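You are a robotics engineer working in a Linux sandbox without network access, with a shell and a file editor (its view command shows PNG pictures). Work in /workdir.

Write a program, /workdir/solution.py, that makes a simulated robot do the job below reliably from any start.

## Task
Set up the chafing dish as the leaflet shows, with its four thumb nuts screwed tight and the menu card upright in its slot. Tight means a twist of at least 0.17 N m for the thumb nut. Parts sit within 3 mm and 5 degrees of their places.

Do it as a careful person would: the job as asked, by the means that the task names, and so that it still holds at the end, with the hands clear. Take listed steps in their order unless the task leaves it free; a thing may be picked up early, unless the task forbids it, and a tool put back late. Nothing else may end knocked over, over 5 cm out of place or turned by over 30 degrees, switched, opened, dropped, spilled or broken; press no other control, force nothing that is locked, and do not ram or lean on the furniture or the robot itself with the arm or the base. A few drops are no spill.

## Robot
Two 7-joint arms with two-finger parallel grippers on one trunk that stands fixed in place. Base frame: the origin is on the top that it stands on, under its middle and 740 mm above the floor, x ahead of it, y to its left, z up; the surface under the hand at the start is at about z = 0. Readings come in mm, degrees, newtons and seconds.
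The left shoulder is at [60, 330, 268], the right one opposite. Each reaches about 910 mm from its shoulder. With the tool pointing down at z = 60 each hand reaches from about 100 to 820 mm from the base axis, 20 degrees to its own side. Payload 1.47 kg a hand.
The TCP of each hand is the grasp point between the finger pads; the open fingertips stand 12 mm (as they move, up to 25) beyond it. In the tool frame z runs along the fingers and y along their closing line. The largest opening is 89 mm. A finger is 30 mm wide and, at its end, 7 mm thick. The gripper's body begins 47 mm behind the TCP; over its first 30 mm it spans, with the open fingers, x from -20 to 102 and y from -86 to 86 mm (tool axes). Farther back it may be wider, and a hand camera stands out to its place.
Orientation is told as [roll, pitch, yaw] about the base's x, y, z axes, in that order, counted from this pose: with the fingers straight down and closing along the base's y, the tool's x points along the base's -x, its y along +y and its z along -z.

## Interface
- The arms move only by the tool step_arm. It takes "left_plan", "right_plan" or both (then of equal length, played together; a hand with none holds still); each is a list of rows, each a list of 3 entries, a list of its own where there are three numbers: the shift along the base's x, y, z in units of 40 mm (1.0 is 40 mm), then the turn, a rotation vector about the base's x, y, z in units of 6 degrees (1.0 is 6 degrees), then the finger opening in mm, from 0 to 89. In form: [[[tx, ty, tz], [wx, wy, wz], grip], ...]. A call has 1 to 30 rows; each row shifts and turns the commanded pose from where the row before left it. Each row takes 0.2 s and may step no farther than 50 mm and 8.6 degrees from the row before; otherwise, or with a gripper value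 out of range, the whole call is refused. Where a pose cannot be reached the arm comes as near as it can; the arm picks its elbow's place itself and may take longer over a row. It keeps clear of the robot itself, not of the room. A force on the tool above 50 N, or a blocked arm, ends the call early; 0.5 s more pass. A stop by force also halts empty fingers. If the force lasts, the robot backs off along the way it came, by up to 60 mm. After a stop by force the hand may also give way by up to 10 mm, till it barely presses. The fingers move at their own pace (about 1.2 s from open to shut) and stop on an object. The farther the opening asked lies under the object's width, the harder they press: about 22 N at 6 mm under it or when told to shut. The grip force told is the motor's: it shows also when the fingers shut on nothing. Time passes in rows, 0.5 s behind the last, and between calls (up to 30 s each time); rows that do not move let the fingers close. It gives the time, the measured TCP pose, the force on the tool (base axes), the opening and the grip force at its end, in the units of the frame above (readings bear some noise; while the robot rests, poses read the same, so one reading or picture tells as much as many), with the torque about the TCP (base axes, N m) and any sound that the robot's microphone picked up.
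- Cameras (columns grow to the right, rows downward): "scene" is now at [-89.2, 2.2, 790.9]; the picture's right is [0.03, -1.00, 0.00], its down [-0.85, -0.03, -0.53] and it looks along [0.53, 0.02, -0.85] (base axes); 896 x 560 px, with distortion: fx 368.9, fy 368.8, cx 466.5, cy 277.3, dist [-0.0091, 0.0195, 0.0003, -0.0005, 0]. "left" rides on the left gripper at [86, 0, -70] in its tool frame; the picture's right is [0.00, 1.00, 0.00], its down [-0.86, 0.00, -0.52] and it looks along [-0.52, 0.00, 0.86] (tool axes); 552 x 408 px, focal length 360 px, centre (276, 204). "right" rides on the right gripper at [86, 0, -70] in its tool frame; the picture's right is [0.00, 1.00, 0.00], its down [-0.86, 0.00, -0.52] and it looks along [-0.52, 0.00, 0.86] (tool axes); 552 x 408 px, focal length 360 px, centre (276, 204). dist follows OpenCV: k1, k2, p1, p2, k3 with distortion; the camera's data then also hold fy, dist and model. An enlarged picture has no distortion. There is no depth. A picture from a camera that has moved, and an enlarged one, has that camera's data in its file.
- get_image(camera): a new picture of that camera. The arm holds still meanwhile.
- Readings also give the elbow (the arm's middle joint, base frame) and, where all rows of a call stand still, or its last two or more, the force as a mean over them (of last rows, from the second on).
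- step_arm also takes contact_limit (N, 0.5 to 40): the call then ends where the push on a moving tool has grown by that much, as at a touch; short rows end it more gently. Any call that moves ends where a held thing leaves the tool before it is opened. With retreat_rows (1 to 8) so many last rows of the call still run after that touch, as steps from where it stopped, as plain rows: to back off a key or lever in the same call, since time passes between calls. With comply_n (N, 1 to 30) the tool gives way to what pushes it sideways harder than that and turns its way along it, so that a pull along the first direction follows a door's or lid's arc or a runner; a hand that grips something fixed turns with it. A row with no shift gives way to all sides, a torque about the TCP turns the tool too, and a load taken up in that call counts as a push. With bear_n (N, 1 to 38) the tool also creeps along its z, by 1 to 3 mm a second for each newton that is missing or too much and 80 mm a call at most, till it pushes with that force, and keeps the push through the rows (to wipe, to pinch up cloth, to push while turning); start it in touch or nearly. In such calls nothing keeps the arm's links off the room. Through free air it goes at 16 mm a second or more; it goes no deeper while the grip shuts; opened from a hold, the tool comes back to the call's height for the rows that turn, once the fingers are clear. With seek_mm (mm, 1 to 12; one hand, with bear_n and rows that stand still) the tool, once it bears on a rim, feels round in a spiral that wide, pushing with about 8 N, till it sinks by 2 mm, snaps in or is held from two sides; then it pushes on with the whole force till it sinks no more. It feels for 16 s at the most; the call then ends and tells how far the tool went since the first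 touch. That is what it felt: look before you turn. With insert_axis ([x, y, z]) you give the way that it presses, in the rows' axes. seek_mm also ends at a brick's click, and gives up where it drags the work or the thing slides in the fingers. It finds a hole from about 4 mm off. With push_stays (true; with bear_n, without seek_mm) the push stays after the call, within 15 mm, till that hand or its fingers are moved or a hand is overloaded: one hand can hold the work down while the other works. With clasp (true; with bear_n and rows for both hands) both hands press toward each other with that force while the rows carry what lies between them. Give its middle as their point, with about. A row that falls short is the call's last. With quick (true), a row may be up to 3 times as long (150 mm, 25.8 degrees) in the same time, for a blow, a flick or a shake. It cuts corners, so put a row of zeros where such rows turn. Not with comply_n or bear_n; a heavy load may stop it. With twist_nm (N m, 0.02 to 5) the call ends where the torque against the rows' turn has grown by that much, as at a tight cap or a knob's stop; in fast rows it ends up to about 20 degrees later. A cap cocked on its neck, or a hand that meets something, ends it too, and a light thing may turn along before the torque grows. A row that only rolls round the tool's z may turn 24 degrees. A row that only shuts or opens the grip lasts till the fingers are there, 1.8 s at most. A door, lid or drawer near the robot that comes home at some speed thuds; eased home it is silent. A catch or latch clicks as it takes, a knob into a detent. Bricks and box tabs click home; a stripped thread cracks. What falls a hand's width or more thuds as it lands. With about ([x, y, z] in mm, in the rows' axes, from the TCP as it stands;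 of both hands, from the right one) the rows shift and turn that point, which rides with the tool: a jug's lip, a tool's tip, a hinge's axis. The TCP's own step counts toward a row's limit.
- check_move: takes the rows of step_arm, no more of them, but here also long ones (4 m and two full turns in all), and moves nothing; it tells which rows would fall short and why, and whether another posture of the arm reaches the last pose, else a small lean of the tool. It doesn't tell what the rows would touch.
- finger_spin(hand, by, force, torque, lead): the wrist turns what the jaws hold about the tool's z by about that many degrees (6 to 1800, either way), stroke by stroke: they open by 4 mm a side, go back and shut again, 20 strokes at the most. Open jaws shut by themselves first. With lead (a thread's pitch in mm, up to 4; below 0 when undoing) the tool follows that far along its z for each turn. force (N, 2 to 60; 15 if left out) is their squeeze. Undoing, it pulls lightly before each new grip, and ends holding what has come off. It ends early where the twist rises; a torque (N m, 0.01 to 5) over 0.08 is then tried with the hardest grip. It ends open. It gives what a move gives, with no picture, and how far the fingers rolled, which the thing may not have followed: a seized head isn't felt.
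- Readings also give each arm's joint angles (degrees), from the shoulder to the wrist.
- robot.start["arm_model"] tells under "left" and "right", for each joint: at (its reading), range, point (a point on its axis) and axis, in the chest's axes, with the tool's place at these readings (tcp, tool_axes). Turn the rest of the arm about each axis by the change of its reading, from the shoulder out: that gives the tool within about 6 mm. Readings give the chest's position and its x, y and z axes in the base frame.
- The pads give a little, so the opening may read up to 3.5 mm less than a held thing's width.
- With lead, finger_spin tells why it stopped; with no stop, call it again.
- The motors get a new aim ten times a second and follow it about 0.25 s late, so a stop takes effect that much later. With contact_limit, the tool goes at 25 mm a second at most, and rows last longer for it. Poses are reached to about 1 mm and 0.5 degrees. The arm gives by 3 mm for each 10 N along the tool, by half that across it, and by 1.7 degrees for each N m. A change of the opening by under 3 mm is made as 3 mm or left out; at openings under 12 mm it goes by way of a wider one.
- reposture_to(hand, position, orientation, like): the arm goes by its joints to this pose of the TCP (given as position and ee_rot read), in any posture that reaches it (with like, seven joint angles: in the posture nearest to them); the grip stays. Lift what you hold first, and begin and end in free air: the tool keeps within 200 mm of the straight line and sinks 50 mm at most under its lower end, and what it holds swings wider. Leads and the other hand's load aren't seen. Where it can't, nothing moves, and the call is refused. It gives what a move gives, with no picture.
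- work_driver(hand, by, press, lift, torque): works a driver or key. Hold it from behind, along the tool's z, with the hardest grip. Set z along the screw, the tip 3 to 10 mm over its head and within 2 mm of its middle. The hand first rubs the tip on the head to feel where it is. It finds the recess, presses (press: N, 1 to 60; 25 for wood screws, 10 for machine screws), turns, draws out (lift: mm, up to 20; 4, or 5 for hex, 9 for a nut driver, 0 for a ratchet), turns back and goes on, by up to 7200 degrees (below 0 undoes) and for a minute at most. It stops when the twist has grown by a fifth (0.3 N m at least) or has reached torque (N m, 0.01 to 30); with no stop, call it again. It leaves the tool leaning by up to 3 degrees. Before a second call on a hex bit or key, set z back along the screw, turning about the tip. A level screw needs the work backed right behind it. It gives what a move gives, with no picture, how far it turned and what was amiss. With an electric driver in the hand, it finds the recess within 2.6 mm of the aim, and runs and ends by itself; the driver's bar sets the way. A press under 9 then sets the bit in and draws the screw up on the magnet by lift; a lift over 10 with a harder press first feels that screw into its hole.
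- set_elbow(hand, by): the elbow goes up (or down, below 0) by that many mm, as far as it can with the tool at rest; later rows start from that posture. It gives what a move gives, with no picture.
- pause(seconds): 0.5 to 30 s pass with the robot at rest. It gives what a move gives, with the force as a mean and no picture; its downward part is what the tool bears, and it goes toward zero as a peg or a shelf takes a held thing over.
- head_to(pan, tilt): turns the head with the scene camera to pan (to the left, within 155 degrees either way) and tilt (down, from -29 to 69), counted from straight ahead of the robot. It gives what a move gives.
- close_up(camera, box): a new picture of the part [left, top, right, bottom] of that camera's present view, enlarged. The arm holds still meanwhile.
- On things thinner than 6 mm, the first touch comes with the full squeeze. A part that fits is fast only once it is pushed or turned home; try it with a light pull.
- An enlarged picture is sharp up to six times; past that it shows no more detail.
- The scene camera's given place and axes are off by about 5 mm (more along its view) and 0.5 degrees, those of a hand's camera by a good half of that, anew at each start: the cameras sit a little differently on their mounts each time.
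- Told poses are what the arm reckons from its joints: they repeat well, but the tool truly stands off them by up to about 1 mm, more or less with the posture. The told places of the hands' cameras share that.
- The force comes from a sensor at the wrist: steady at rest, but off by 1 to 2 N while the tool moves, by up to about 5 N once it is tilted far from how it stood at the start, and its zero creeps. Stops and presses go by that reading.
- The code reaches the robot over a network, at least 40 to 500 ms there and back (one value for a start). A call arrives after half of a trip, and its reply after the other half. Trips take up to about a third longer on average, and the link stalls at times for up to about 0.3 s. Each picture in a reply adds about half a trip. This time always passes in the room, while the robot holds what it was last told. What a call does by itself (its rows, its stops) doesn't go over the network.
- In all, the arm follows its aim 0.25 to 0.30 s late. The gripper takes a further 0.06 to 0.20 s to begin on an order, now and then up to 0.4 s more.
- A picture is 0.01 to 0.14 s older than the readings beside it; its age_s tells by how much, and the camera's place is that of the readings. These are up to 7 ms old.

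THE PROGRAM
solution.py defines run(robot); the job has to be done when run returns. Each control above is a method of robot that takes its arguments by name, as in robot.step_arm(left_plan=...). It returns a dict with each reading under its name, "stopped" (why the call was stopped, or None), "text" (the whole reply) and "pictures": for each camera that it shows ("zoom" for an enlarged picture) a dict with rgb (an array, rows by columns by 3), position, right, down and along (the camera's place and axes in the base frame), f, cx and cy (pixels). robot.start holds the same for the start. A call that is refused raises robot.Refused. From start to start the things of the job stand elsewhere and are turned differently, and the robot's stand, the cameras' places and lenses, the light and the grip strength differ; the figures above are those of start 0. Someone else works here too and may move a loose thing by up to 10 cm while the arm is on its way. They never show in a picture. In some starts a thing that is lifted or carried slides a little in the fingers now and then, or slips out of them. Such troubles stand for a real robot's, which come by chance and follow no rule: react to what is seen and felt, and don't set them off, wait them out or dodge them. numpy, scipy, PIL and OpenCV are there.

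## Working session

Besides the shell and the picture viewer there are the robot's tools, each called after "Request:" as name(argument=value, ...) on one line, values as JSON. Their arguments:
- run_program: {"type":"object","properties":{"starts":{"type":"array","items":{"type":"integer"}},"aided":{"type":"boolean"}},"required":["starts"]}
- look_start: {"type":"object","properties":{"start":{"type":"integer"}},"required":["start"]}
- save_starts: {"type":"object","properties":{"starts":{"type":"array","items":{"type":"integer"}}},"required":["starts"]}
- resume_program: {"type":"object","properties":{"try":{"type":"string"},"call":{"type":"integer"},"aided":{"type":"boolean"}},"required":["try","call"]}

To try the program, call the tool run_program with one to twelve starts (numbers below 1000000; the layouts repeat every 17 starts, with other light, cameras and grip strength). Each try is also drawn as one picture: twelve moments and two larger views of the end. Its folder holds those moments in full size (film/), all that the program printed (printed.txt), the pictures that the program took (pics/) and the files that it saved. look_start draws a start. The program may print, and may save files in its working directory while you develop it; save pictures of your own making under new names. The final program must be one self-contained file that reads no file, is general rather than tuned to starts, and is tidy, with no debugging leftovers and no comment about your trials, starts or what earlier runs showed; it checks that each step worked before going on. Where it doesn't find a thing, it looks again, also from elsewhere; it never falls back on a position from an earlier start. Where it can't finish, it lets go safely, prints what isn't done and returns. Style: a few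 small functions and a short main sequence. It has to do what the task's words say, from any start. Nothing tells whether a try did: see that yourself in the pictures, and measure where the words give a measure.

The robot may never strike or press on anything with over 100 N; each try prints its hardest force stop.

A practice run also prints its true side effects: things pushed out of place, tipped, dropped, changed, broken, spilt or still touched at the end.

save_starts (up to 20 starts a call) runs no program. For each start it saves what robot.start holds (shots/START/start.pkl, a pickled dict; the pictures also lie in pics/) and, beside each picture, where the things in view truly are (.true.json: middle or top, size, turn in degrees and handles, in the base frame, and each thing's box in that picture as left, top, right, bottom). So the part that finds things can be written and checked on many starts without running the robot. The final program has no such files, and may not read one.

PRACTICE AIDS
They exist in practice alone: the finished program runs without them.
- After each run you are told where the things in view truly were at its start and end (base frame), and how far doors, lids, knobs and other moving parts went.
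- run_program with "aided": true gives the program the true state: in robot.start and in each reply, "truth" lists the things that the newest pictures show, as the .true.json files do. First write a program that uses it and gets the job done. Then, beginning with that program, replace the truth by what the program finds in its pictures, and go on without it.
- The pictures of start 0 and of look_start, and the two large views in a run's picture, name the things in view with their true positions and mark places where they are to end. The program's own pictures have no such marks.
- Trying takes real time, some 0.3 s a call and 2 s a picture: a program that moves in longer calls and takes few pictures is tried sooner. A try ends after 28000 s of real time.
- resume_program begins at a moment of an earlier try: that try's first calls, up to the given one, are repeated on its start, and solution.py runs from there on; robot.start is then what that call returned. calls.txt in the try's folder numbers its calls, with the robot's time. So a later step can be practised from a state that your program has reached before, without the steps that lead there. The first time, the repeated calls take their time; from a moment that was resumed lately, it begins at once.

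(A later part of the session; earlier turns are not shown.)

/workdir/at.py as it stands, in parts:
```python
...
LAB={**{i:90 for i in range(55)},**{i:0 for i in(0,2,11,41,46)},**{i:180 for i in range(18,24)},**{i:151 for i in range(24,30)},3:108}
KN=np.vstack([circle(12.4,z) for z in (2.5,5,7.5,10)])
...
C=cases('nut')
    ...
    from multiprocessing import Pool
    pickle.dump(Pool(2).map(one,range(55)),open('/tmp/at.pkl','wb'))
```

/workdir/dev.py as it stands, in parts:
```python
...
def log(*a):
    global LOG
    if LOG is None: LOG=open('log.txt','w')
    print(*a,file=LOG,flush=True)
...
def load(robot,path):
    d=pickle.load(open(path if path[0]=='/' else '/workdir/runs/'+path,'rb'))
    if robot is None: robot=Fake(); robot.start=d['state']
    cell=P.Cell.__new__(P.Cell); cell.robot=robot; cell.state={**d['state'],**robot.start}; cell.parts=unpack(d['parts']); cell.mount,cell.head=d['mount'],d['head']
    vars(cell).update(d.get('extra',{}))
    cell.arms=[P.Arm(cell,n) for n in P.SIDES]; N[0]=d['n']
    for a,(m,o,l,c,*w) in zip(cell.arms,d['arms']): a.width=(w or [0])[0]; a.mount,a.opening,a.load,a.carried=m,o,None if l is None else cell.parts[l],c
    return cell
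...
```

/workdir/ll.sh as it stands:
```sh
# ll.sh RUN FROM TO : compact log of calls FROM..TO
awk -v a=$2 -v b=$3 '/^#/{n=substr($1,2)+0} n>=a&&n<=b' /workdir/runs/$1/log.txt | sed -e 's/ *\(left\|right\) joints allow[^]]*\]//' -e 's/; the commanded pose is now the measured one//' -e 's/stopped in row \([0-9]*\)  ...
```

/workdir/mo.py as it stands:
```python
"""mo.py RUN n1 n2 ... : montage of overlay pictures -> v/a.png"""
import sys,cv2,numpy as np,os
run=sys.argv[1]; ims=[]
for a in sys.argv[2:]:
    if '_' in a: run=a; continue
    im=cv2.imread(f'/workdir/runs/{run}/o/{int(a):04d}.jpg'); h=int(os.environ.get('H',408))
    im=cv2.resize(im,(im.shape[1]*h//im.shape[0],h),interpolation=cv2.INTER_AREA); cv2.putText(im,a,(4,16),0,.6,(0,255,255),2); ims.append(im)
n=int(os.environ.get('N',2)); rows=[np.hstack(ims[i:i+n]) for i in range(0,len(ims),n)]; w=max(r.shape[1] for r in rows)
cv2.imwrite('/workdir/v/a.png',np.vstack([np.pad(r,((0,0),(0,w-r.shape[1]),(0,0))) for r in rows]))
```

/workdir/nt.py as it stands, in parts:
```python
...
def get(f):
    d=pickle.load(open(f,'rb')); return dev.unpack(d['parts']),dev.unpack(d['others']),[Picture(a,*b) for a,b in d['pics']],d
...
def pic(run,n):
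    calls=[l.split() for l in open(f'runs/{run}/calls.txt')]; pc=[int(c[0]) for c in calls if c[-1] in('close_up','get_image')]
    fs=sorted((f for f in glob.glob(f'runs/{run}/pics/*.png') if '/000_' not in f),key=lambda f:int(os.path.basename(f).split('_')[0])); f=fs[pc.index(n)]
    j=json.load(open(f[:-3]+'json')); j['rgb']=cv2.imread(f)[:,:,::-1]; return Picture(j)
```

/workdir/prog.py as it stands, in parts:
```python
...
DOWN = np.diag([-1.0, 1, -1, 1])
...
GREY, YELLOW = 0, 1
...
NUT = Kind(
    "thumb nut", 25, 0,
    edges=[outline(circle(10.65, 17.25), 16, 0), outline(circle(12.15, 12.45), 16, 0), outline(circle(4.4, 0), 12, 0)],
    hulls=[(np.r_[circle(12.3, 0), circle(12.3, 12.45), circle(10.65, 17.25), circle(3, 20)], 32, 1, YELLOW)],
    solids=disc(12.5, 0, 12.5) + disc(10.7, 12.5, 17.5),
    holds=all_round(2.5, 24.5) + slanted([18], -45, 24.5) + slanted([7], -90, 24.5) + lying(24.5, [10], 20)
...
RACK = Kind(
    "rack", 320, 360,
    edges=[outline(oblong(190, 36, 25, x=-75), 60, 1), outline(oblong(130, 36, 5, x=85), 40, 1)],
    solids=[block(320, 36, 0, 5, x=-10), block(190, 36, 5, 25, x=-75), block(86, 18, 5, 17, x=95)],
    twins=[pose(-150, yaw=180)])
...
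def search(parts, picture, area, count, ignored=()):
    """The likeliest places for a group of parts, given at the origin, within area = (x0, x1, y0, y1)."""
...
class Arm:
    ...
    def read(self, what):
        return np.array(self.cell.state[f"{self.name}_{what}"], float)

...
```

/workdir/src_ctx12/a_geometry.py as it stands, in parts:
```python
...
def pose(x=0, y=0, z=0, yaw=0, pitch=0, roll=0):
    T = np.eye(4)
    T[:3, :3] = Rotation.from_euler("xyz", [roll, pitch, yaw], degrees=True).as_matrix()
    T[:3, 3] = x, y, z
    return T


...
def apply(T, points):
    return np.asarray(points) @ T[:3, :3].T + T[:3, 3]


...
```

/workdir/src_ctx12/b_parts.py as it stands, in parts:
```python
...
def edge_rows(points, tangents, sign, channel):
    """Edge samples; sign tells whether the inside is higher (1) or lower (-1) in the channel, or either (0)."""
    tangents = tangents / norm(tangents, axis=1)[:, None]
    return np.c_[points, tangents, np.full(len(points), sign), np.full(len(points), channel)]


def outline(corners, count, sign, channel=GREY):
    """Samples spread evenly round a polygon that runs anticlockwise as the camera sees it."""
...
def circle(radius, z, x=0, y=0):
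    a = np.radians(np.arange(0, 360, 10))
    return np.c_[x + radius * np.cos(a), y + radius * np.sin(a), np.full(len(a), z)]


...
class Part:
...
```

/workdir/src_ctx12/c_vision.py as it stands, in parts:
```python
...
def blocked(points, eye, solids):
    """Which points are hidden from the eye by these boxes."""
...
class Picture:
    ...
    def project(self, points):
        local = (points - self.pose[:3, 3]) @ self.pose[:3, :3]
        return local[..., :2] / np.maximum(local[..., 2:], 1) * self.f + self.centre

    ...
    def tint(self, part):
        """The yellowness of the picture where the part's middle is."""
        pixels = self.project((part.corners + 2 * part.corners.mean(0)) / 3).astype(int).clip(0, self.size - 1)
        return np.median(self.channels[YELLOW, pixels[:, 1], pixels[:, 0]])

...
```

```bash
cd /workdir && export OMP_NUM_THREADS=1 && cat > tn.py <<'E'
from nt import *
seen=set()
for f in sorted(glob.glob('runs/03[0-9]*/o/*_diff.pkl')):
    r=f.split('/')[1]
    if r in seen: continue
    seen.add(r); parts,others,pics,d=get(f); pic=pics[0]; rack=[p for p in parts+others if p.kind is RACK][0]
    px=pic.project(apply(rack.pose,[[x,0,25] for x in range(-125,20,50)]+[[145,y,5] for y in(-12,0,12)])).astype(int).clip(0,pic.size-1)
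    print(r,np.round([pic.tint(p) for p in others if p.kind is NUT and not p.base],2),pic.channels[YELLOW,px[:,1],px[:,0]].round(2))
E
python tn.py; W=170 sh ll.sh 039_start183 559 563;  N=3 H=300 python mo.py 039_start183 560 563 525
```

```text
030_start0 [0.46 0.47 0.47 0.48] [0.14 0.14 0.13 0.11 0.12 0.13]
030_start104 [0.55 0.57 0.55 0.54] [0.24 0.24 0.28 0.22 0.24 0.26]
030_start116 [0.5] [0.17 0.16 0.15 0.13 0.14 0.15]
030_start95 [0.53 0.53 0.54 0.53] [0.23 0.23 0.22 0.2  0.2  0.21]
031_start0 [0.46 0.47 0.47] [0.14 0.14 0.13 0.11 0.12 0.13]
031_start103 [0.47 0.47 0.48 0.47] [0.17 0.17 0.16 0.15 0.16 0.16]
031_start104 [0.57 0.57 0.55 0.53] [0.24 0.24 0.25 0.23 0.24 0.25]
031_start108 [0.5  0.5  0.53 0.52] [0.24 0.23 0.22 0.2  0.2  0.2 ]
034_start136 [] [0.21 0.21 0.2  0.19 0.19 0.19]
034_start139 [0.5  0.51 0.5  0.51] [0.17 0.17 0.16 0.15 0.16 0.17]
034_start143 [] [0.22 0.21 0.21 0.18 0.19 0.2 ]
034_start144 [0.5 0.5 0.5 0.5] [0.17 0.17 0.17 0.16 0.16 0.18]
034_start145 [] [0.14 0.14 0.13 0.11 0.12 0.13]
034_start148 [0.49 0.49 0.49 0.49] [0.17 0.17 0.17 0.15 0.15 0.16]
034_start150 [0.54 0.54 0.54 0.53] [0.2  0.21 0.19 0.15 0.17 0.18]
036_start156 [] [0.17 0.17 0.16 0.14 0.14 0.16]
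036_start157 [] [0.22 0.22 0.21 0.19 0.2  0.19]
036_start159 [0.51 0.51 0.51 0.51] [0.2  0.2  0.19 0.19 0.19 0.19]
036_start161 [0.58 0.58 0.57 0.55] [0.22 0.21 0.2  0.18 0.19 0.2 ]
039_start171 [0.53 0.53 0.52 0.52] [0.14 0.14 0.14 0.15 0.15 0.16]
039_start173 [0.51 0.54 0.53 0.5 ] [0.17 0.17 0.17 0.15 0.16 0.17]
039_start175 [0.51 0.56 0.5  0.51] [0.15 0.15 0.15 0.16 0.17 0.17]
039_start177 [0.56 0.55 0.55 0.59] [0.2  0.21 0.19 0.18 0.19 0.21]
039_start178 [0.48 0.49 0.49 0.5 ] [0.18 0.18 0.17 0.16 0.17 0.17]
039_start180 [0.51 0.53 0.49 0.5 ] [0.15 0.15 0.14 0.13 0.14 0.16]
039_start183 [0.5  0.52 0.51 0.5 ] [0.17 0.16 0.17 0.17 0.17 0.19]
039_start187 [0.54 0.53 0.52 0.54] [0.24 0.22 0.21 0.2  0.21 0.22]
#559 l=1x[0 0 0 0 0 0] g70  -> t914.0 [441.3 523.5 370.3] [0.3 1.4 -162.9] F [0.2 -0.1 0.0] gap 70.0 0.0
== MAKE thumb nut [714. 289. 9.] 3 NONE truth ((756.0 310.0 10.0) 96.0 0)
#560 pic scene
 detect thumb nut [584. 844. 159. 419.] ['(713.9 289.6 0.0|0.0 0.0 0.0)' '(696.4 278.5 0.0|0.0 0.0 -0.0)']
== PLAN thumb nut left 1 (0.0 0.0 27.4|0.0 0.0 -75.0) [ 4. 42. 0. 73. -0. 65. 109.] 0.8
#561 rep left [4 42 0 73 0 65 109]  -> t920.3 [714.0 289.3 126.9] [-0.1 -0.1 -74.9] F [0.2 0.0 -0.4] gap 70.0 0.0
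#562 l=1x[0 0 0 0 0 0] g70  -> t921.2 [713.7 289.8 127.5] [-0.1 -0.1 -75.0] F [0.0 -0.1 0.1] gap 70.0 0.1
#563 pic left
 fit thumb nut 1 FAIL q0.00 n62 (713.9 289.6 0.0|0.0 0.0 0.0) d [0. 0. 0.] [0. 0. 0.] err[-42.1 -20.4 -1.2] yaw0.0 tilt0
== PRINT Trying again: the thumb nut is not where it should be
```

View /workdir/v/a.png

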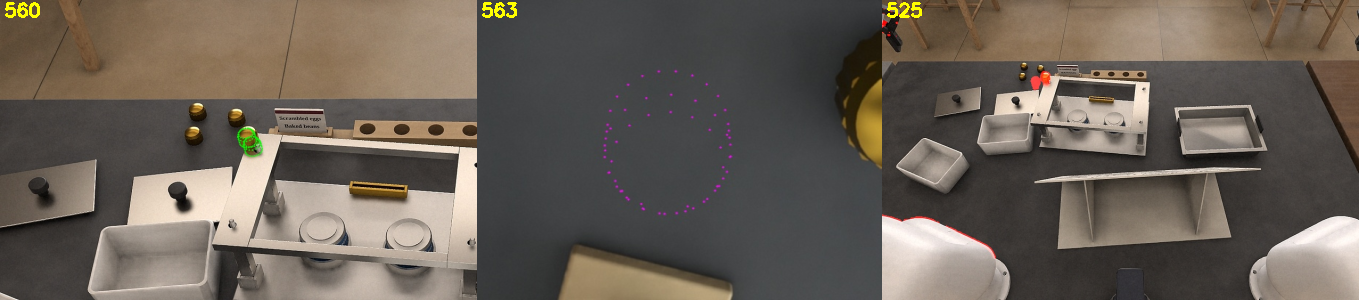

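```bash
cd /workdir && W=175 sh ll.sh 039_start173 172 190 | grep -v ' pic '; echo ...;  W=175 sh ll.sh 039_start173 245 257 | grep -v ' pic '; echo; W=175 sh ll.sh 039_start183 143 156 | grep -v ' pic '
```

```text
#172 rep left [44 51 0 57 2 48 -6]  -> t338.1 [620.4 -211.9 186.5] [-0.3 24.1 131.5] F [-0.8 -0.7 -0.7] gap 15.8 28.0
 fit burner tray 3 OK q0.93 n73 (486.7 -151.2 0.0|0.0 -0.0 132.1) d [-0.42 1.22 0. ] [-0. -0. 0.19] err[-0.2 1.2 0. ] yaw0.1 tilt0
 load leg OK q0.90 n69 q0.44 n25 (622.9 -214.3 92.3|-0.2 0.5 132.2) d [-0.5 1.1 -1.6] [-0.3 -0.3 0.3] err[-1.6 0.9 -2.2] yaw0.2 tilt0 vs1
#176 l=3x[ 0.9 1.3 -40.3 0.2 0.5 -0.1] g0 contact_limit=8  -> t341.9 [621.2 -209.8 146.3] [0.1 23.9 131.7] F [-0.2 0.2 -0.8] gap 15.8 28.2
 fit burner tray 3 OK q0.89 n63 (486.6 -151.3 0.0|0.0 -0.0 132.1) d [-0.09 -0.06 0. ] [-0. -0. 0.01] err[-0.3 1.1 0. ] yaw0.1 tilt0
 load leg OK q0.89 n67 q0.76 n22 (627.3 -214.9 51.8|-0.8 2.7 131.8) d [ 4.3 -2.5 -0.3] [-1.2 -2.3 -0.4] err[ 0.7 0.8 -2.7] yaw-0.2 tilt0 vs3
#180 l=1x[ -0.4 -0.4 -12.6 1.5 2.4 0.3] g0 contact_limit=8  -> t344.5 [620.7 -210.2 134.2] [0.7 20.9 132.0] F [-0.3 0.2 -0.7] gap 15.8 27.4
#181 l=1x[ 0.1 -0.3 0. 0. 0. 0. ] g0  -> t345.6 [620.8 -210.1 133.8] [0.7 20.9 132.0] F [-0.2 0.2 -0.7] gap 15.8 28.1
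#182 l=1x[ 0. -0.3 0. 0. 0. 0. ] g0  -> t346.6 [620.6 -211.3 134.1] [0.7 20.9 132.0] F [0.0 0.0 -0.5] gap 15.8 27.5
#183 l=1x[0.1 0.3 0. 0. 0. 0. ] g0  -> t347.7 [620.6 -211.2 133.9] [0.7 20.9 132.0] F [-0.1 0.1 -0.6] gap 15.8 27.5
#184 l=12x[ 0. 0. -33.1 0. 0. 0. ] g0 contact_limit=6  -> t349.7 [621.7 -210.6 126.4] [0.7 20.9 132.0] F [0.0 0.0 0.2] gap 15.8 27.8 STOP6 touch; the commanded pose now lies o
#185 l=9x[ 0. 0. -25.6 0. 0. 0. ] g0 contact_limit=6  -> t351.3 [621.7 -210.9 126.3] [0.7 20.9 132.0] F [0.0 0.2 0.6] gap 15.8 28.0 STOP4 touch; the commanded pose now lies on
#186 l=10x[0 0 0 0 0 0] g0 bear_n=8 seek_mm=3 insert_axis=[0 0 -1]  -> t368.7 [620.0 -209.3 125.6] [1.3 21.5 131.6] F [-0.9 -1.2 8.5] gap 15.8 27.5 the left tool went since th
#187 l=1x[0. 0. 3. 0. 0. 0.] g0  -> t369.8 [620.3 -208.3 125.9] [1.2 21.3 132.2] F [0.7 -1.6 5.9] gap 15.8 27.6
#188 l=9x[ 0. 0. -25.2 0. 0. 0. ] g0 contact_limit=6  -> t371.2 [620.4 -207.9 125.9] [1.3 21.2 132.3] F [0.0 -0.8 1.0] gap 15.8 27.8 STOP3 touch; the commanded pose now lies o
#189 l=6x[0 0 0 0 0 0] g0  -> t373.2 [619.6 -206.4 126.0] [0.8 20.8 132.1] F [0.6 0.1 0.6] gap 15.8 28.4
== PRINT Trying again: the leg doesn't go in
#190 l=8x[ 0. 0. 62.8 0. 0. 0. ] g0  -> t375.6 [619.4 -206.5 189.3] [0.9 20.8 132.1] F [0.3 0.4 -1.2] gap 15.8 27.5
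...
 fit burner tray 3 OK q0.93 n54 (486.1 -151.4 0.0|0.0 0.0 132.1) d [-0.32 0.06 0. ] [-0. -0. -0.01] err[-0.7 1. 0. ] yaw0.1 tilt0
 load leg OK q0.82 n68 q0.88 n22 (622.4 -211.3 52.1|-0.1 -0.3 132.3) d [ 0. 0. -0.] [-0. 0. 0.] err[ 0.5 0.5 -1.4] yaw-0.7 tilt3 vs0
#248 l=1x[ -0.5 0. -13.1 -0.3 -0.1 -0.2] g0 contact_limit=8  -> t492.0 [617.4 -205.6 129.1] [1.8 33.8 132.9] F [0.0 0.1 -0.6] gap 15.8 28.1
#249 l=1x[-0.4 0.1 0. 0. 0. 0. ] g0  -> t493.0 [616.3 -205.7 129.1] [1.8 33.9 132.9] F [0.0 0.2 -0.7] gap 15.8 28.1
#250 l=1x[0.2 0.2 0. 0. 0. 0. ] g0  -> t494.1 [616.4 -205.6 129.1] [1.8 33.9 132.9] F [0.2 0.0 -0.7] gap 15.8 27.8
#251 l=12x[ 0. 0. -33.4 0. 0. 0. ] g0 contact_limit=6  -> t496.3 [617.7 -206.5 121.0] [1.4 34.1 132.8] F [1.1 1.0 0.5] gap 15.8 28.0 STOP7 touch; the commanded pose now lies o
#252 l=9x[ 0. 0. -25.4 0. 0. 0. ] g0 contact_limit=6  -> t499.5 [618.9 -205.7 100.5] [1.6 34.3 133.0] F [2.8 -0.7 0.2] gap 15.8 28.2 STOP9 touch; the commanded pose now lies o
#253 l=1x[0 0 0 0 0 0] g25  -> t500.9 [616.9 -205.7 100.3] [1.6 33.6 133.0] F [-0.1 0.1 -0.2] gap 25.1 0.1
#254 l=4x[ 0.4 0.4 25. 0. 0. 0. ] g25  -> t502.6 [616.8 -205.8 125.4] [1.5 33.6 133.0] F [-0.2 0.1 -0.1] gap 25.1 0.1
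#255 l=4x[ 0. 0. 75. 0. 0. 0.] g50  -> t504.1 [617.1 -205.0 200.4] [1.6 33.6 133.0] F [-0.2 0.2 -0.2] gap 50.2 0.0
 fit burner tray 3 OK q0.74 n118 (486.3 -151.3 0.0|0.0 0.0 132.1) d [0.19 0.08 0. ] [-0. -0. -0.02] err[-0.5 1.1 0. ] yaw0.1 tilt0
 fit leg 1 OK q0.86 n126 (623.0 -212.8 12.2|-0.1 -0.1 132.1) d [0.5 0.08 0.25] [ 0.09 -0.02 0.03] err[-0. 0.1 -0.3] yaw0.1 tilt0
== DONE leg call 257 t 504.1

 load fuel can OK q0.84 n65 q0.20 n2 (508.7 153.2 84.4|-0.7 -0.4 84.1) d [0.1 0.8 0. ] [ 0.2 -0.8 0. ] err[ 0.4 -0.9 -0.6] yaw0.1 tilt0 vs1
#145 l=3x[ -0.6 -0.7 -42.3 -0.4 0.7 -0.2] g0 contact_limit=8  -> t293.0 [506.2 137.2 66.0] [-1.0 64.9 -97.1] F [0.1 -0.2 -1.2] gap 57.1 27.0
 fit burner tray 1 OK q0.91 n65 (501.4 96.8 0.0|0.0 0.0 83.7) d [-0.52 -0.88 -0. ] [-0. 0. -0.09] err[-0.7 -1.4 0. ] yaw-0.3 tilt0
 load fuel can OK q0.68 n65 q0.25 n1 (507.8 152.5 42.1|-0.2 0.1 83.6) d [-0. -0. -0.] [ 0. -0. 0.] err[-0.3 -0.4 -0.9] yaw-0.4 tilt1 vs0
#149 l=1x[ -0.3 -1.2 -13.2 0.2 0.2 0.1] g0 contact_limit=8  -> t295.4 [506.1 136.3 52.7] [-1.0 64.9 -97.2] F [0.3 0.0 -1.2] gap 57.1 26.9
#150 l=8x[ 0. 0. -22.8 0. 0. 0. ] g0 contact_limit=6  -> t296.8 [506.2 136.3 49.0] [-1.0 65.1 -97.2] F [0.0 0.0 0.1] gap 57.1 26.6 STOP4 touch; the commanded pose now lies on 
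#151 l=7x[ 0. 0. -19.2 0. 0. 0. ] g0 contact_limit=6  -> t298.1 [506.0 136.2 49.0] [-0.9 65.2 -97.0] F [-0.4 0.0 1.2] gap 57.1 27.0 STOP3 touch; the commanded pose now lies on
#152 l=10x[0 0 0 0 0 0] g0 bear_n=8 seek_mm=3 insert_axis=[0 0 -1]  -> t307.9 [507.9 128.3 50.3] [-0.5 65.7 -96.4] F [-3.6 -0.3 10.6] gap 57.1 27.5 the left tool went since th
#153 l=1x[0. 0. 3. 0. 0. 0.] g0  -> t308.9 [508.2 128.7 50.5] [-1.2 65.5 -97.2] F [0.8 -1.3 3.5] gap 57.1 27.0
#154 l=7x[ 0. 0. -20.8 0. 0. 0. ] g0 contact_limit=6  -> t310.1 [508.0 129.0 50.4] [-1.6 65.6 -97.5] F [0.2 -0.6 0.6] gap 57.1 26.9 STOP3 touch; the commanded pose now lies on
#155 l=6x[0 0 0 0 0 0] g0  -> t312.1 [507.0 130.4 50.2] [-1.8 65.7 -97.5] F [-0.1 0.1 0.0] gap 57.1 27.2
== PRINT Trying again: the fuel can doesn't go in
#156 l=8x[ 0. 0. 57.3 0. 0. 0. ] g0  -> t314.4 [507.3 130.3 107.9] [-1.9 65.7 -97.6] F [0.0 -0.2 -1.5] gap 57.1 27.2
```

```bash
cd /workdir && W=185 sh ll.sh 039_start177 637 668 | grep -v ' pic \|PLAN\| rep ' | cut -c1-185; echo; W=175 sh ll.sh 039_start171 540 544 | grep -v ' pic '; N=4 H=230 python mo.py 039_start177 639 649 651 666 039_start171 541 543 902 829
```

```text
#638 l=1x[0 0 0 0 0 0] g70  -> t1304.0 [506.4 -125.9 165.0] [0.0 -0.2 -149.9] F [-0.3 0.4 0.1] gap 69.7 0.0 stops so far: 1 the hardest at 50 N
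 fit thumb nut 1 OK q0.81 n23 (512.4 -136.9 26.3|-180.0 83.9 -62.2) d [-0.42 -0.35 0. ] [ 0. 0. -2.56] err[ 1.4 -2.2 1.3] yaw-0.2 tilt90
#640 l=5x[ 0.2 0.1 -92.7 0.1 -0.2 -2.7] g0 contact_limit=10  -> t1308.7 [506.3 -125.5 77.2] [0.1 0.3 -152.6] F [-1.5 0.9 1.1] gap 0.0 22.6 stops so far: 1 the hardest at 50 N STOP5 touc
== PRINT Trying again: the left hand was stopped: STOP5 touch; the commanded pose now lies on the row's line as far along as the tool got
#641 l=1x[0 0 0 0 0 0] g9  -> t1309.8 [506.3 -125.5 77.2] [0.1 0.3 -152.6] F [-0.5 0.3 0.1] gap 10.1 0.1 stops so far: 1 the hardest at 50 N
#642 l=4x[-0. 0. 25. 0. 0. 0.] g9  -> t1311.2 [506.4 -126.0 102.3] [0.1 0.3 -152.6] F [0.0 0.5 -0.2] gap 10.1 0.0 stops so far: 1 the hardest at 50 N
#643 l=4x[ 0. 0. 75. 0. 0. 0.] g50  -> t1312.6 [506.0 -125.2 176.9] [0.1 0.3 -152.6] F [-0.3 0.4 -0.1] gap 50.1 0.1 stops so far: 1 the hardest at 50 N
#645 l=1x[0 0 0 0 0 0] g70  -> t1316.1 [441.2 523.5 370.1] [0.3 1.5 -163.0] F [-0.3 0.5 -0.1] gap 70.0 0.0 stops so far: 1 the hardest at 50 N
#648 l=1x[0 0 0 0 0 0] g70  -> t1322.7 [499.9 -118.2 141.9] [-6.2 -11.7 29.0] F [-0.2 0.7 -0.1] gap 70.0 0.1 stops so far: 1 the hardest at 50 N
 fit thumb nut 1 OK q0.78 n42 (511.1 -137.3 26.3|-180.0 83.9 -60.8) d [-1.31 -0.39 -0. ] [-0. -0. 1.43] err[-0.1 -2.7 1.3] yaw0.2 tilt90
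#650 l=4x[ 1.9 -6.8 -66.6 0.1 -0.2 1.5] g27 contact_limit=10  -> t1326.1 [502.1 -124.4 75.9] [-6.5 -12.2 30.7] F [-0.5 0.4 -0.2] gap 27.2 0.1 stops so far: 1 the hardest at 50 N
 fit thumb nut 1 OK q0.67 n21 (509.2 -138.7 26.3|-180.0 83.9 -62.8) d [-1.93 -1.34 -0. ] [ 0. 0. -1.98] err[-1.8 -3.9 1.3] yaw0.2 tilt90
#652 l=2x[ -0.2 -4.7 -33.2 0.1 0.4 -2.1] g27 contact_limit=6  -> t1327.8 [502.6 -127.1 64.5] [-6.5 -11.8 29.6] F [0.0 1.8 1.7] gap 27.2 0.1 stops so far: 1 the hardest at 50 N STOP2 tou
== PRINT Trying again: the left hand was stopped: STOP2 touch; the commanded pose now lies on the row's line as far along as the tool got
#653 l=1x[0 0 0 0 0 0] g36  -> t1328.8 [502.3 -126.3 64.9] [-6.1 -12.0 29.5] F [-0.1 0.8 0.3] gap 36.1 0.1 stops so far: 1 the hardest at 50 N
#654 l=4x[-1.2 2.3 24.9 0. 0. 0. ] g36  -> t1330.4 [500.8 -124.4 89.5] [-6.1 -12.1 29.5] F [0.0 0.5 0.3] gap 36.1 0.1 stops so far: 1 the hardest at 50 N
#655 l=4x[ 0. 0. 75. 0. 0. 0.] g50  -> t1331.9 [500.3 -124.0 164.5] [-6.1 -12.1 29.5] F [-0.4 0.4 -0.6] gap 50.1 0.0 stops so far: 1 the hardest at 50 N
#657 l=1x[0 0 0 0 0 0] g70  -> t1337.3 [441.4 523.1 369.7] [0.4 1.6 -162.9] F [-0.3 0.7 0.1] gap 70.3 0.1 stops so far: 1 the hardest at 50 N
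#660 l=1x[0 0 0 0 0 0] g70  -> t1341.9 [503.4 -127.6 164.1] [-0.1 0.1 -120.1] F [-0.4 0.4 0.1] gap 70.3 0.1 stops so far: 1 the hardest at 50 N
 fit thumb nut 1 OK q0.71 n21 (513.7 -136.6 26.3|-180.0 83.9 -57.1) d [ 4.49 2.07 -0. ] [-0. -0. 5.68] err[ 1.9 -2.3 1.3] yaw-0.1 tilt90
#662 l=5x[ 3.3 1.5 -91.8 -0.1 -0. 5.8] g0 contact_limit=10  -> t1346.6 [507.9 -127.0 76.8] [0.9 0.0 -114.3] F [-1.7 1.7 6.9] gap 0.0 22.3 stops so far: 1 the hardest at 50 N
 fit thumb nut 1 OK q0.72 n43 (511.8 -136.9 26.3|-180.0 83.9 -57.9) d [-1.84 -0.29 0. ] [ 0. 0. -0.85] err[ 0.2 -2.5 1.3] yaw0.1 tilt90
#664 l=1x[-2.9 0.7 -4.5 0.4 0.8 -0.9] g0 contact_limit=10  -> t1347.6 [507.6 -126.9 76.9] [0.6 0.0 -114.4] F [-1.1 3.3 11.5] gap 0.0 22.3 stops so far: 1 the hardest at 50 N
 fit thumb nut 1 OK q0.68 n44 (512.0 -137.0 26.3|-180.0 83.9 -58.1) d [ 0.21 -0.07 0. ] [ 0. 0. -0.14] err[ 0.4 -2.6 1.3] yaw-0.1 tilt90
#666 l=1x[-2.4 0.5 -4.6 0.3 0.5 -0.9] g0 contact_limit=10  -> t1348.5 [507.2 -126.2 77.0] [0.4 -0.1 -115.3] F [-1.3 4.0 16.3] gap 0.0 21.4 stops so far: 1 the hardest at 50 N
 fit thumb nut 1 OK q0.76 n42 (511.7 -137.2 26.3|-180.0 83.9 -58.0) d [-0.3 -0.25 -0. ] [0. 0. 0.04] err[ 0.1 -2.8 1.3] yaw-0.0 tilt90
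#668 l=1x[-2.3 -0.4 -4.7 0.3 0.3 0. ] g0 contact_limit=10  -> t1349.5 [507.4 -126.3 76.6] [0.8 0.3 -115.2] F [0.1 7.0 22.2] gap 0.0 21.8 stops so far: 1 the hardest at 50 N
== PRINT Trying again: the thumb nut is not where it should be

#540 l=1x[0 0 0 0 0 0] g70  -> t1080.7 [648.6 243.2 128.9] [5.3 0.1 176.4] F [-0.3 -0.8 0.5] gap 70.0 0.0
 fit thumb nut 1 OK q0.90 n66 (649.2 241.8 13.3|-0.0 84.7 -93.3) d [ 0.32 -0.77 -0. ] [ 0. -0. 0.5] 
#542 l=4x[ 0.3 -7. -67.9 0. 0.1 0.3] g27 contact_limit=10  -> t1085.3 [649.0 236.5 60.8] [5.3 0.2 176.4] F [-0.2 -0.9 0.3] gap 27.2 0.1
 fit thumb nut 1 OK q0.85 n59 (649.1 241.8 13.3|-0.0 84.7 -92.6) d [-0.08 -0.07 -0. ] [ 0. -0. 0.65] 
#544 l=2x[ -0.3 -3.3 -31.7 0. 0.2 1. ] g27 contact_limit=6  -> t1088.4 [650.2 234.8 43.9] [5.3 -0.2 176.9] F [0.2 -0.8 1.1] gap 27.2 0.2 STOP2 touch; the commanded pose now li
== PRINT Trying again: the left hand was stopped: STOP2 touch; the commanded pose now lies on the row's line as far along as the tool got[ WARN:0@0.014] global loadsave.cpp:275 findDecoder imread_('/workdir/runs/039_start177/o/0666.jpg'): can't open/read file: check file path/integrity
Traceback (most recent call last):
  File "/workdir/mo.py", line 7, in <module>
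    im=cv2.resize(im,(im.shape[1]*h//im.shape[0],h),interpolation=cv2.INTER_AREA); cv2.putText(im,a,(4,16),0,.6,(0,255,255),2); ims.append(im)
                      ^^^^^^^^
AttributeError: 'NoneType' object has no attribute 'shape'
```

View /workdir/v/a.png

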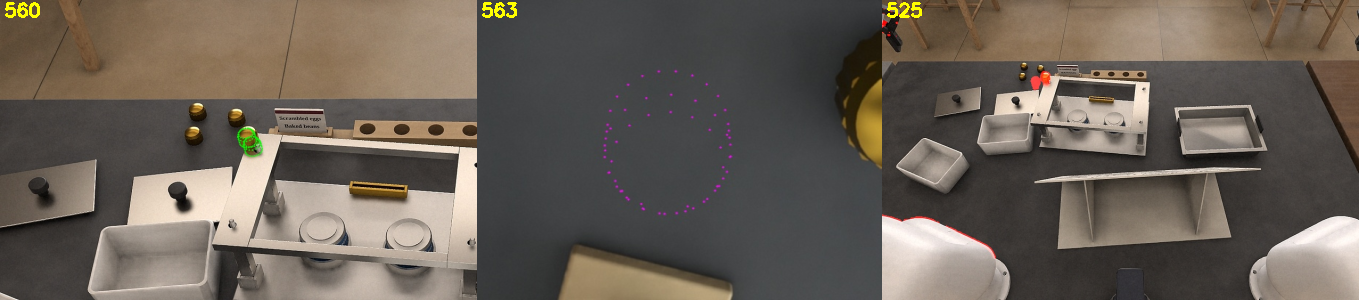

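```bash
cd /workdir && n=$(awk '/^#/{n=substr($1,2)} /stops so far/{print n; exit}' runs/039_start177/log.txt); W=330 sh ll.sh 039_start177 $((n-6)) $((n+2)) | grep -v ' pic ' | sed 's/stops so far: 1 the hardest at 50 N//' | cut -c1-250; grep -c finger_spin runs/039_start17[57]/log.txt; grep -h LEANT runs/039*/log.txt | cut -c1-200 | head
```

```text
#505 finger_spin hand=right by=1080 force=15 torque=0.27 lead=1  -> t842.2 [638.6 -229.1 153.3] [0.2 -1.2 121.4] F [0.0 0.6 0.2] gap 35.6 0.0 fingers rolled: 1080.0 strokes: 7
#506 r=30x[ 0.4 1.8 0.6 -0.1 -1.3 89.6] g36  -> t848.9 [638.5 -226.1 154.0] [0.1 -0.2 -148.7] F [0.0 0.4 0.2] gap 35.6 0.1
#507 r=30x[ 0.5 -1.2 -0.1 0.2 0.1 89.6] g36  -> t855.5 [638.2 -225.2 154.2] [0.0 0.0 -58.8] F [0.0 0.5 0.2] gap 35.6 0.1
#508 finger_spin hand=right by=1080 force=15 torque=0.27 lead=1  -> t919.7 [639.0 -228.1 149.6] [0.1 -0.8 121.1] F [0.0 0.3 -0.1] gap 35.6 0.0 fingers rolled: 1080.0 strokes: 7
#509 r=30x[ 0. 0.8 4.3 -0.1 -0.9 90.3] g36  -> t926.3 [638.5 -228.1 153.3] [-0.1 -0.1 -148.7] F [0.0 0.4 0.2] gap 35.6 0.0
#510 r=30x[ 0.5 0.8 0.6 0.1 -0.1 90.3] g36  -> t932.9 [638.5 -227.9 152.9] [0.0 0.0 -58.6] F [0.0 0.6 0.3] gap 35.6 0.1
#511 finger_spin hand=right by=1080 force=15 torque=0.27 lead=1  -> t936.6 [639.2 -227.9 154.4] [0.0 -0.5 -61.8] F [0.2 3.3 2.0] gap 24.1 28.1  stopped: the force on the tool passed its limit at 50 N (the readings are from after the stop) fingers rol
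#512 finger_spin hand=right by=1080 force=15 torque=0.27 lead=1  -> t948.4 [639.2 -227.5 154.3] [-0.1 -0.4 -74.2] F [0.1 0.5 0.2] gap 36.1 0.1  fingers rolled: 10.0 strokes: 2 stopped: the twist at the wrist rose to the torque asked for
#513 r=1x[0 0 0 0 0 0] g45  -> t949.6 [639.2 -227.5 154.2] [-0.1 -0.4 -74.2] F [0.2 0.6 0.2] gap 45.1 0.0 
runs/039_start175/log.txt:12
runs/039_start177/log.txt:10
```

```bash
cd /workdir && export OMP_NUM_THREADS=1 && cat > at4.py <<'E'
from at import *
A=pickle.load(open('/tmp/at.pkl','rb'))
SETS=[edge_rows(KN,np.tile([0,0,1.],(len(KN),1)),0,GREY),np.vstack([outline(circle(r,0),24,0) for r in(2.8,3.5,4.2)])]
def values(pic,channel,points):
    return cv2.remap(pic.channels[channel],(pic.project(points)-.5).astype('f')[None],None,cv2.INTER_LINEAR)[0]
def grain(pic,part,rows,solids,d,floor,face):
    T=part.pose; points,along=apply(T,rows[:,:3]),rows[:,3:6]@T[:3,:3].T
    view=pic.pose[:3,3]-part.middle; view/=norm(view)
    ok=((points-part.middle)@view>face*norm(points-part.middle,axis=1))&~blocked(points,pic.pose[:3,3],pic.fingers+solids)
    across=np.cross(along,view); across/=norm(across,axis=1)[:,None]+1e-9; along=np.cross(across,view)
    L=lambda s:np.log(values(pic,GREY,points+s)+15)
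    a,b=[abs(L(d*s)+L(-d*s)-2*L(0)) for s in(across,along)]
    return ((a-b)/(a+b+floor))[ok]
PAR=list(product((.8,1.2,1.8),(.05,.15,.3),(.6,)))
def one(i):
    f=C[i][0]; parts,others,pics,d=get(f); pics=pics[1:]; solids=[s for o in others for s in o.solids]; out=[]
    for par in PAR:
      o=[]
      for r in A[i]:
        T=pose(*r[5:8],r[4],r[3])@pose(*-NUT.box[0]); row=[]
        for e in SETS:
            g=np.concatenate([grain(pic,Part(NUT,T),e,solids,*par) for pic in pics]); row+=[g.sum()/len(pics),len(g)/len(pics)]
        o.append(row)
      out.append(np.c_[A[i],o])
    return out
from multiprocessing import Pool
B=Pool(2).map(one,range(55))
for k,par in enumerate(PAR):
  res=[]
  for w,h,b in product((.012,.025,.04),(1,.5),(0.05,.1,.15,.2)):
    M=[]
    for i,R in enumerate(B):
        R=R[k]; s=R[:,0]+.08*(R[:,3]<6)+w*(R[:,8::2]-b*R[:,9::2])@[1,h]; good=abs(R[:,3]-LAB[i])<18
        M.append(s[good].max()-s[abs(R[:,3]-LAB[i])>30].max() if good.any() else -9)
    M=np.array(M); res.append((np.sort(M)[:4].mean(),w,h,b,np.argsort(M)[:6],np.sort(M)[:8].round(2)))
  print(par,*max(res,key=itemgetter(0))[1:])
E
time python at4.py
```

```text
(0.8, 0.05, 0.6) 0.025 1 0.05 [ 0  2 32 41 20 46] [0.06 0.06 0.1  0.13 0.14 0.14 0.15 0.15]
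(0.8, 0.15, 0.6) 0.04 1 0.05 [ 2  0 32 41 20 46] [0.09 0.1  0.13 0.14 0.15 0.16 0.16 0.18]
(0.8, 0.3, 0.6) 0.04 1 0.05 [20 32 22  2  0 18] [0.05 0.09 0.1  0.13 0.17 0.17 0.19 0.2 ]
(1.2, 0.05, 0.6) 0.025 1 0.1 [22  2  0 46 20 41] [0.03 0.07 0.09 0.11 0.12 0.17 0.17 0.19]
(1.2, 0.15, 0.6) 0.025 1 0.05 [ 2 22  0 46 20 11] [0.06 0.1  0.1  0.15 0.15 0.15 0.15 0.17]
(1.2, 0.3, 0.6) 0.04 1 0.05 [ 2 22  0 46 41 11] [0.07 0.1  0.12 0.12 0.15 0.16 0.19 0.22]
(1.8, 0.05, 0.6) 0.012 1 0.05 [ 2 20 22 18 32 23] [0.06 0.06 0.07 0.07 0.08 0.09 0.12 0.12]
(1.8, 0.15, 0.6) 0.025 1 0.05 [ 2 46  0 22 11 41] [0.01 0.07 0.08 0.09 0.09 0.14 0.17 0.18]
(1.8, 0.3, 0.6) 0.025 1 0.05 [ 2 22 20  0 18 32] [0.05 0.06 0.12 0.12 0.13 0.13 0.14 0.14]
real	0m36.767s
user	1m10.613s
sys	0m0.310s
```

```bash
cd /workdir && python - <<'E'
import re,numpy as np
from prog import *
L=open('runs/039_start177/log.txt').read()
def rd(n):
    m=re.search(rf'#{n} .*\n *t\S+ (\[.*?\]) (\[.*?\]) F (\[.*?\]) M (\[.*?\])',L); return [np.array(eval(g)) for g in m.groups()]
_,_,F0,M0=rd(660)
for n in (664,666,668):
    p,r,F,M=rd(n); T=pose(*p,*r[::-1])@DOWN; F=F-F0; M=(M-M0)*1000; c=np.cross(F,M)/(F@F); c=c+F*(47-c[2])/F[2]; print(n,F,M,(c@T[:3,:3]).round())
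E
```

```text
Traceback (most recent call last):
  File "<stdin>", line 2, in <module>
  File "/workdir/prog.py", line 13, in <module>
    from scipy.ndimage import gaussian_filter1d
  File "/workdir/nt.py", line 1, in <module>
    import dev,glob,pickle,sys,cv2
  File "/workdir/dev.py", line 42, in <module>
    _init=P.Picture.__init__
          ^^^^^^^^^
AttributeError: module 'prog' has no attribute 'Picture' (consider renaming '/workdir/prog.py' if it has the same name as a library you intended to import)
```

```bash
cd /workdir && mv nt.py rcd.py && sed -i 's/^from nt import/from rcd import/' *.py && rm -rf __pycache__/nt.* && python - <<'E' 2>&1 | tail -5
import re,numpy as np
from prog import *
L=open('runs/039_start177/log.txt').read()
def rd(n):
    m=re.search(rf'#{n} .*\n *t\S+ (\[.*?\]) (\[.*?\]) F (\[.*?\]) M (\[.*?\])',L); return [np.array(eval(g)) for g in m.groups()]
_,_,F0,M0=rd(660)
for n in (664,666,668):
    p,r,F,M=rd(n); T=pose(*p,*r[::-1])@DOWN; F=F-F0; M=(M-M0)*1000; c=np.cross(F,M)/(F@F); c=c+F*(47-c[2])/F[2]; print(n,F,M,(c@T[:3,:3]).round())
E
```

```text
664 [-0.7  2.9 11.4] [  30. -430.  140.] [ 28.  27. -47.]
666 [-0.9  3.6 16.2] [  60. -620.  290.] [ 29.  28. -47.]
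668 [ 0.5  6.6 22.1] [ -40. -710.  170.] [ 25.  25. -47.]
```

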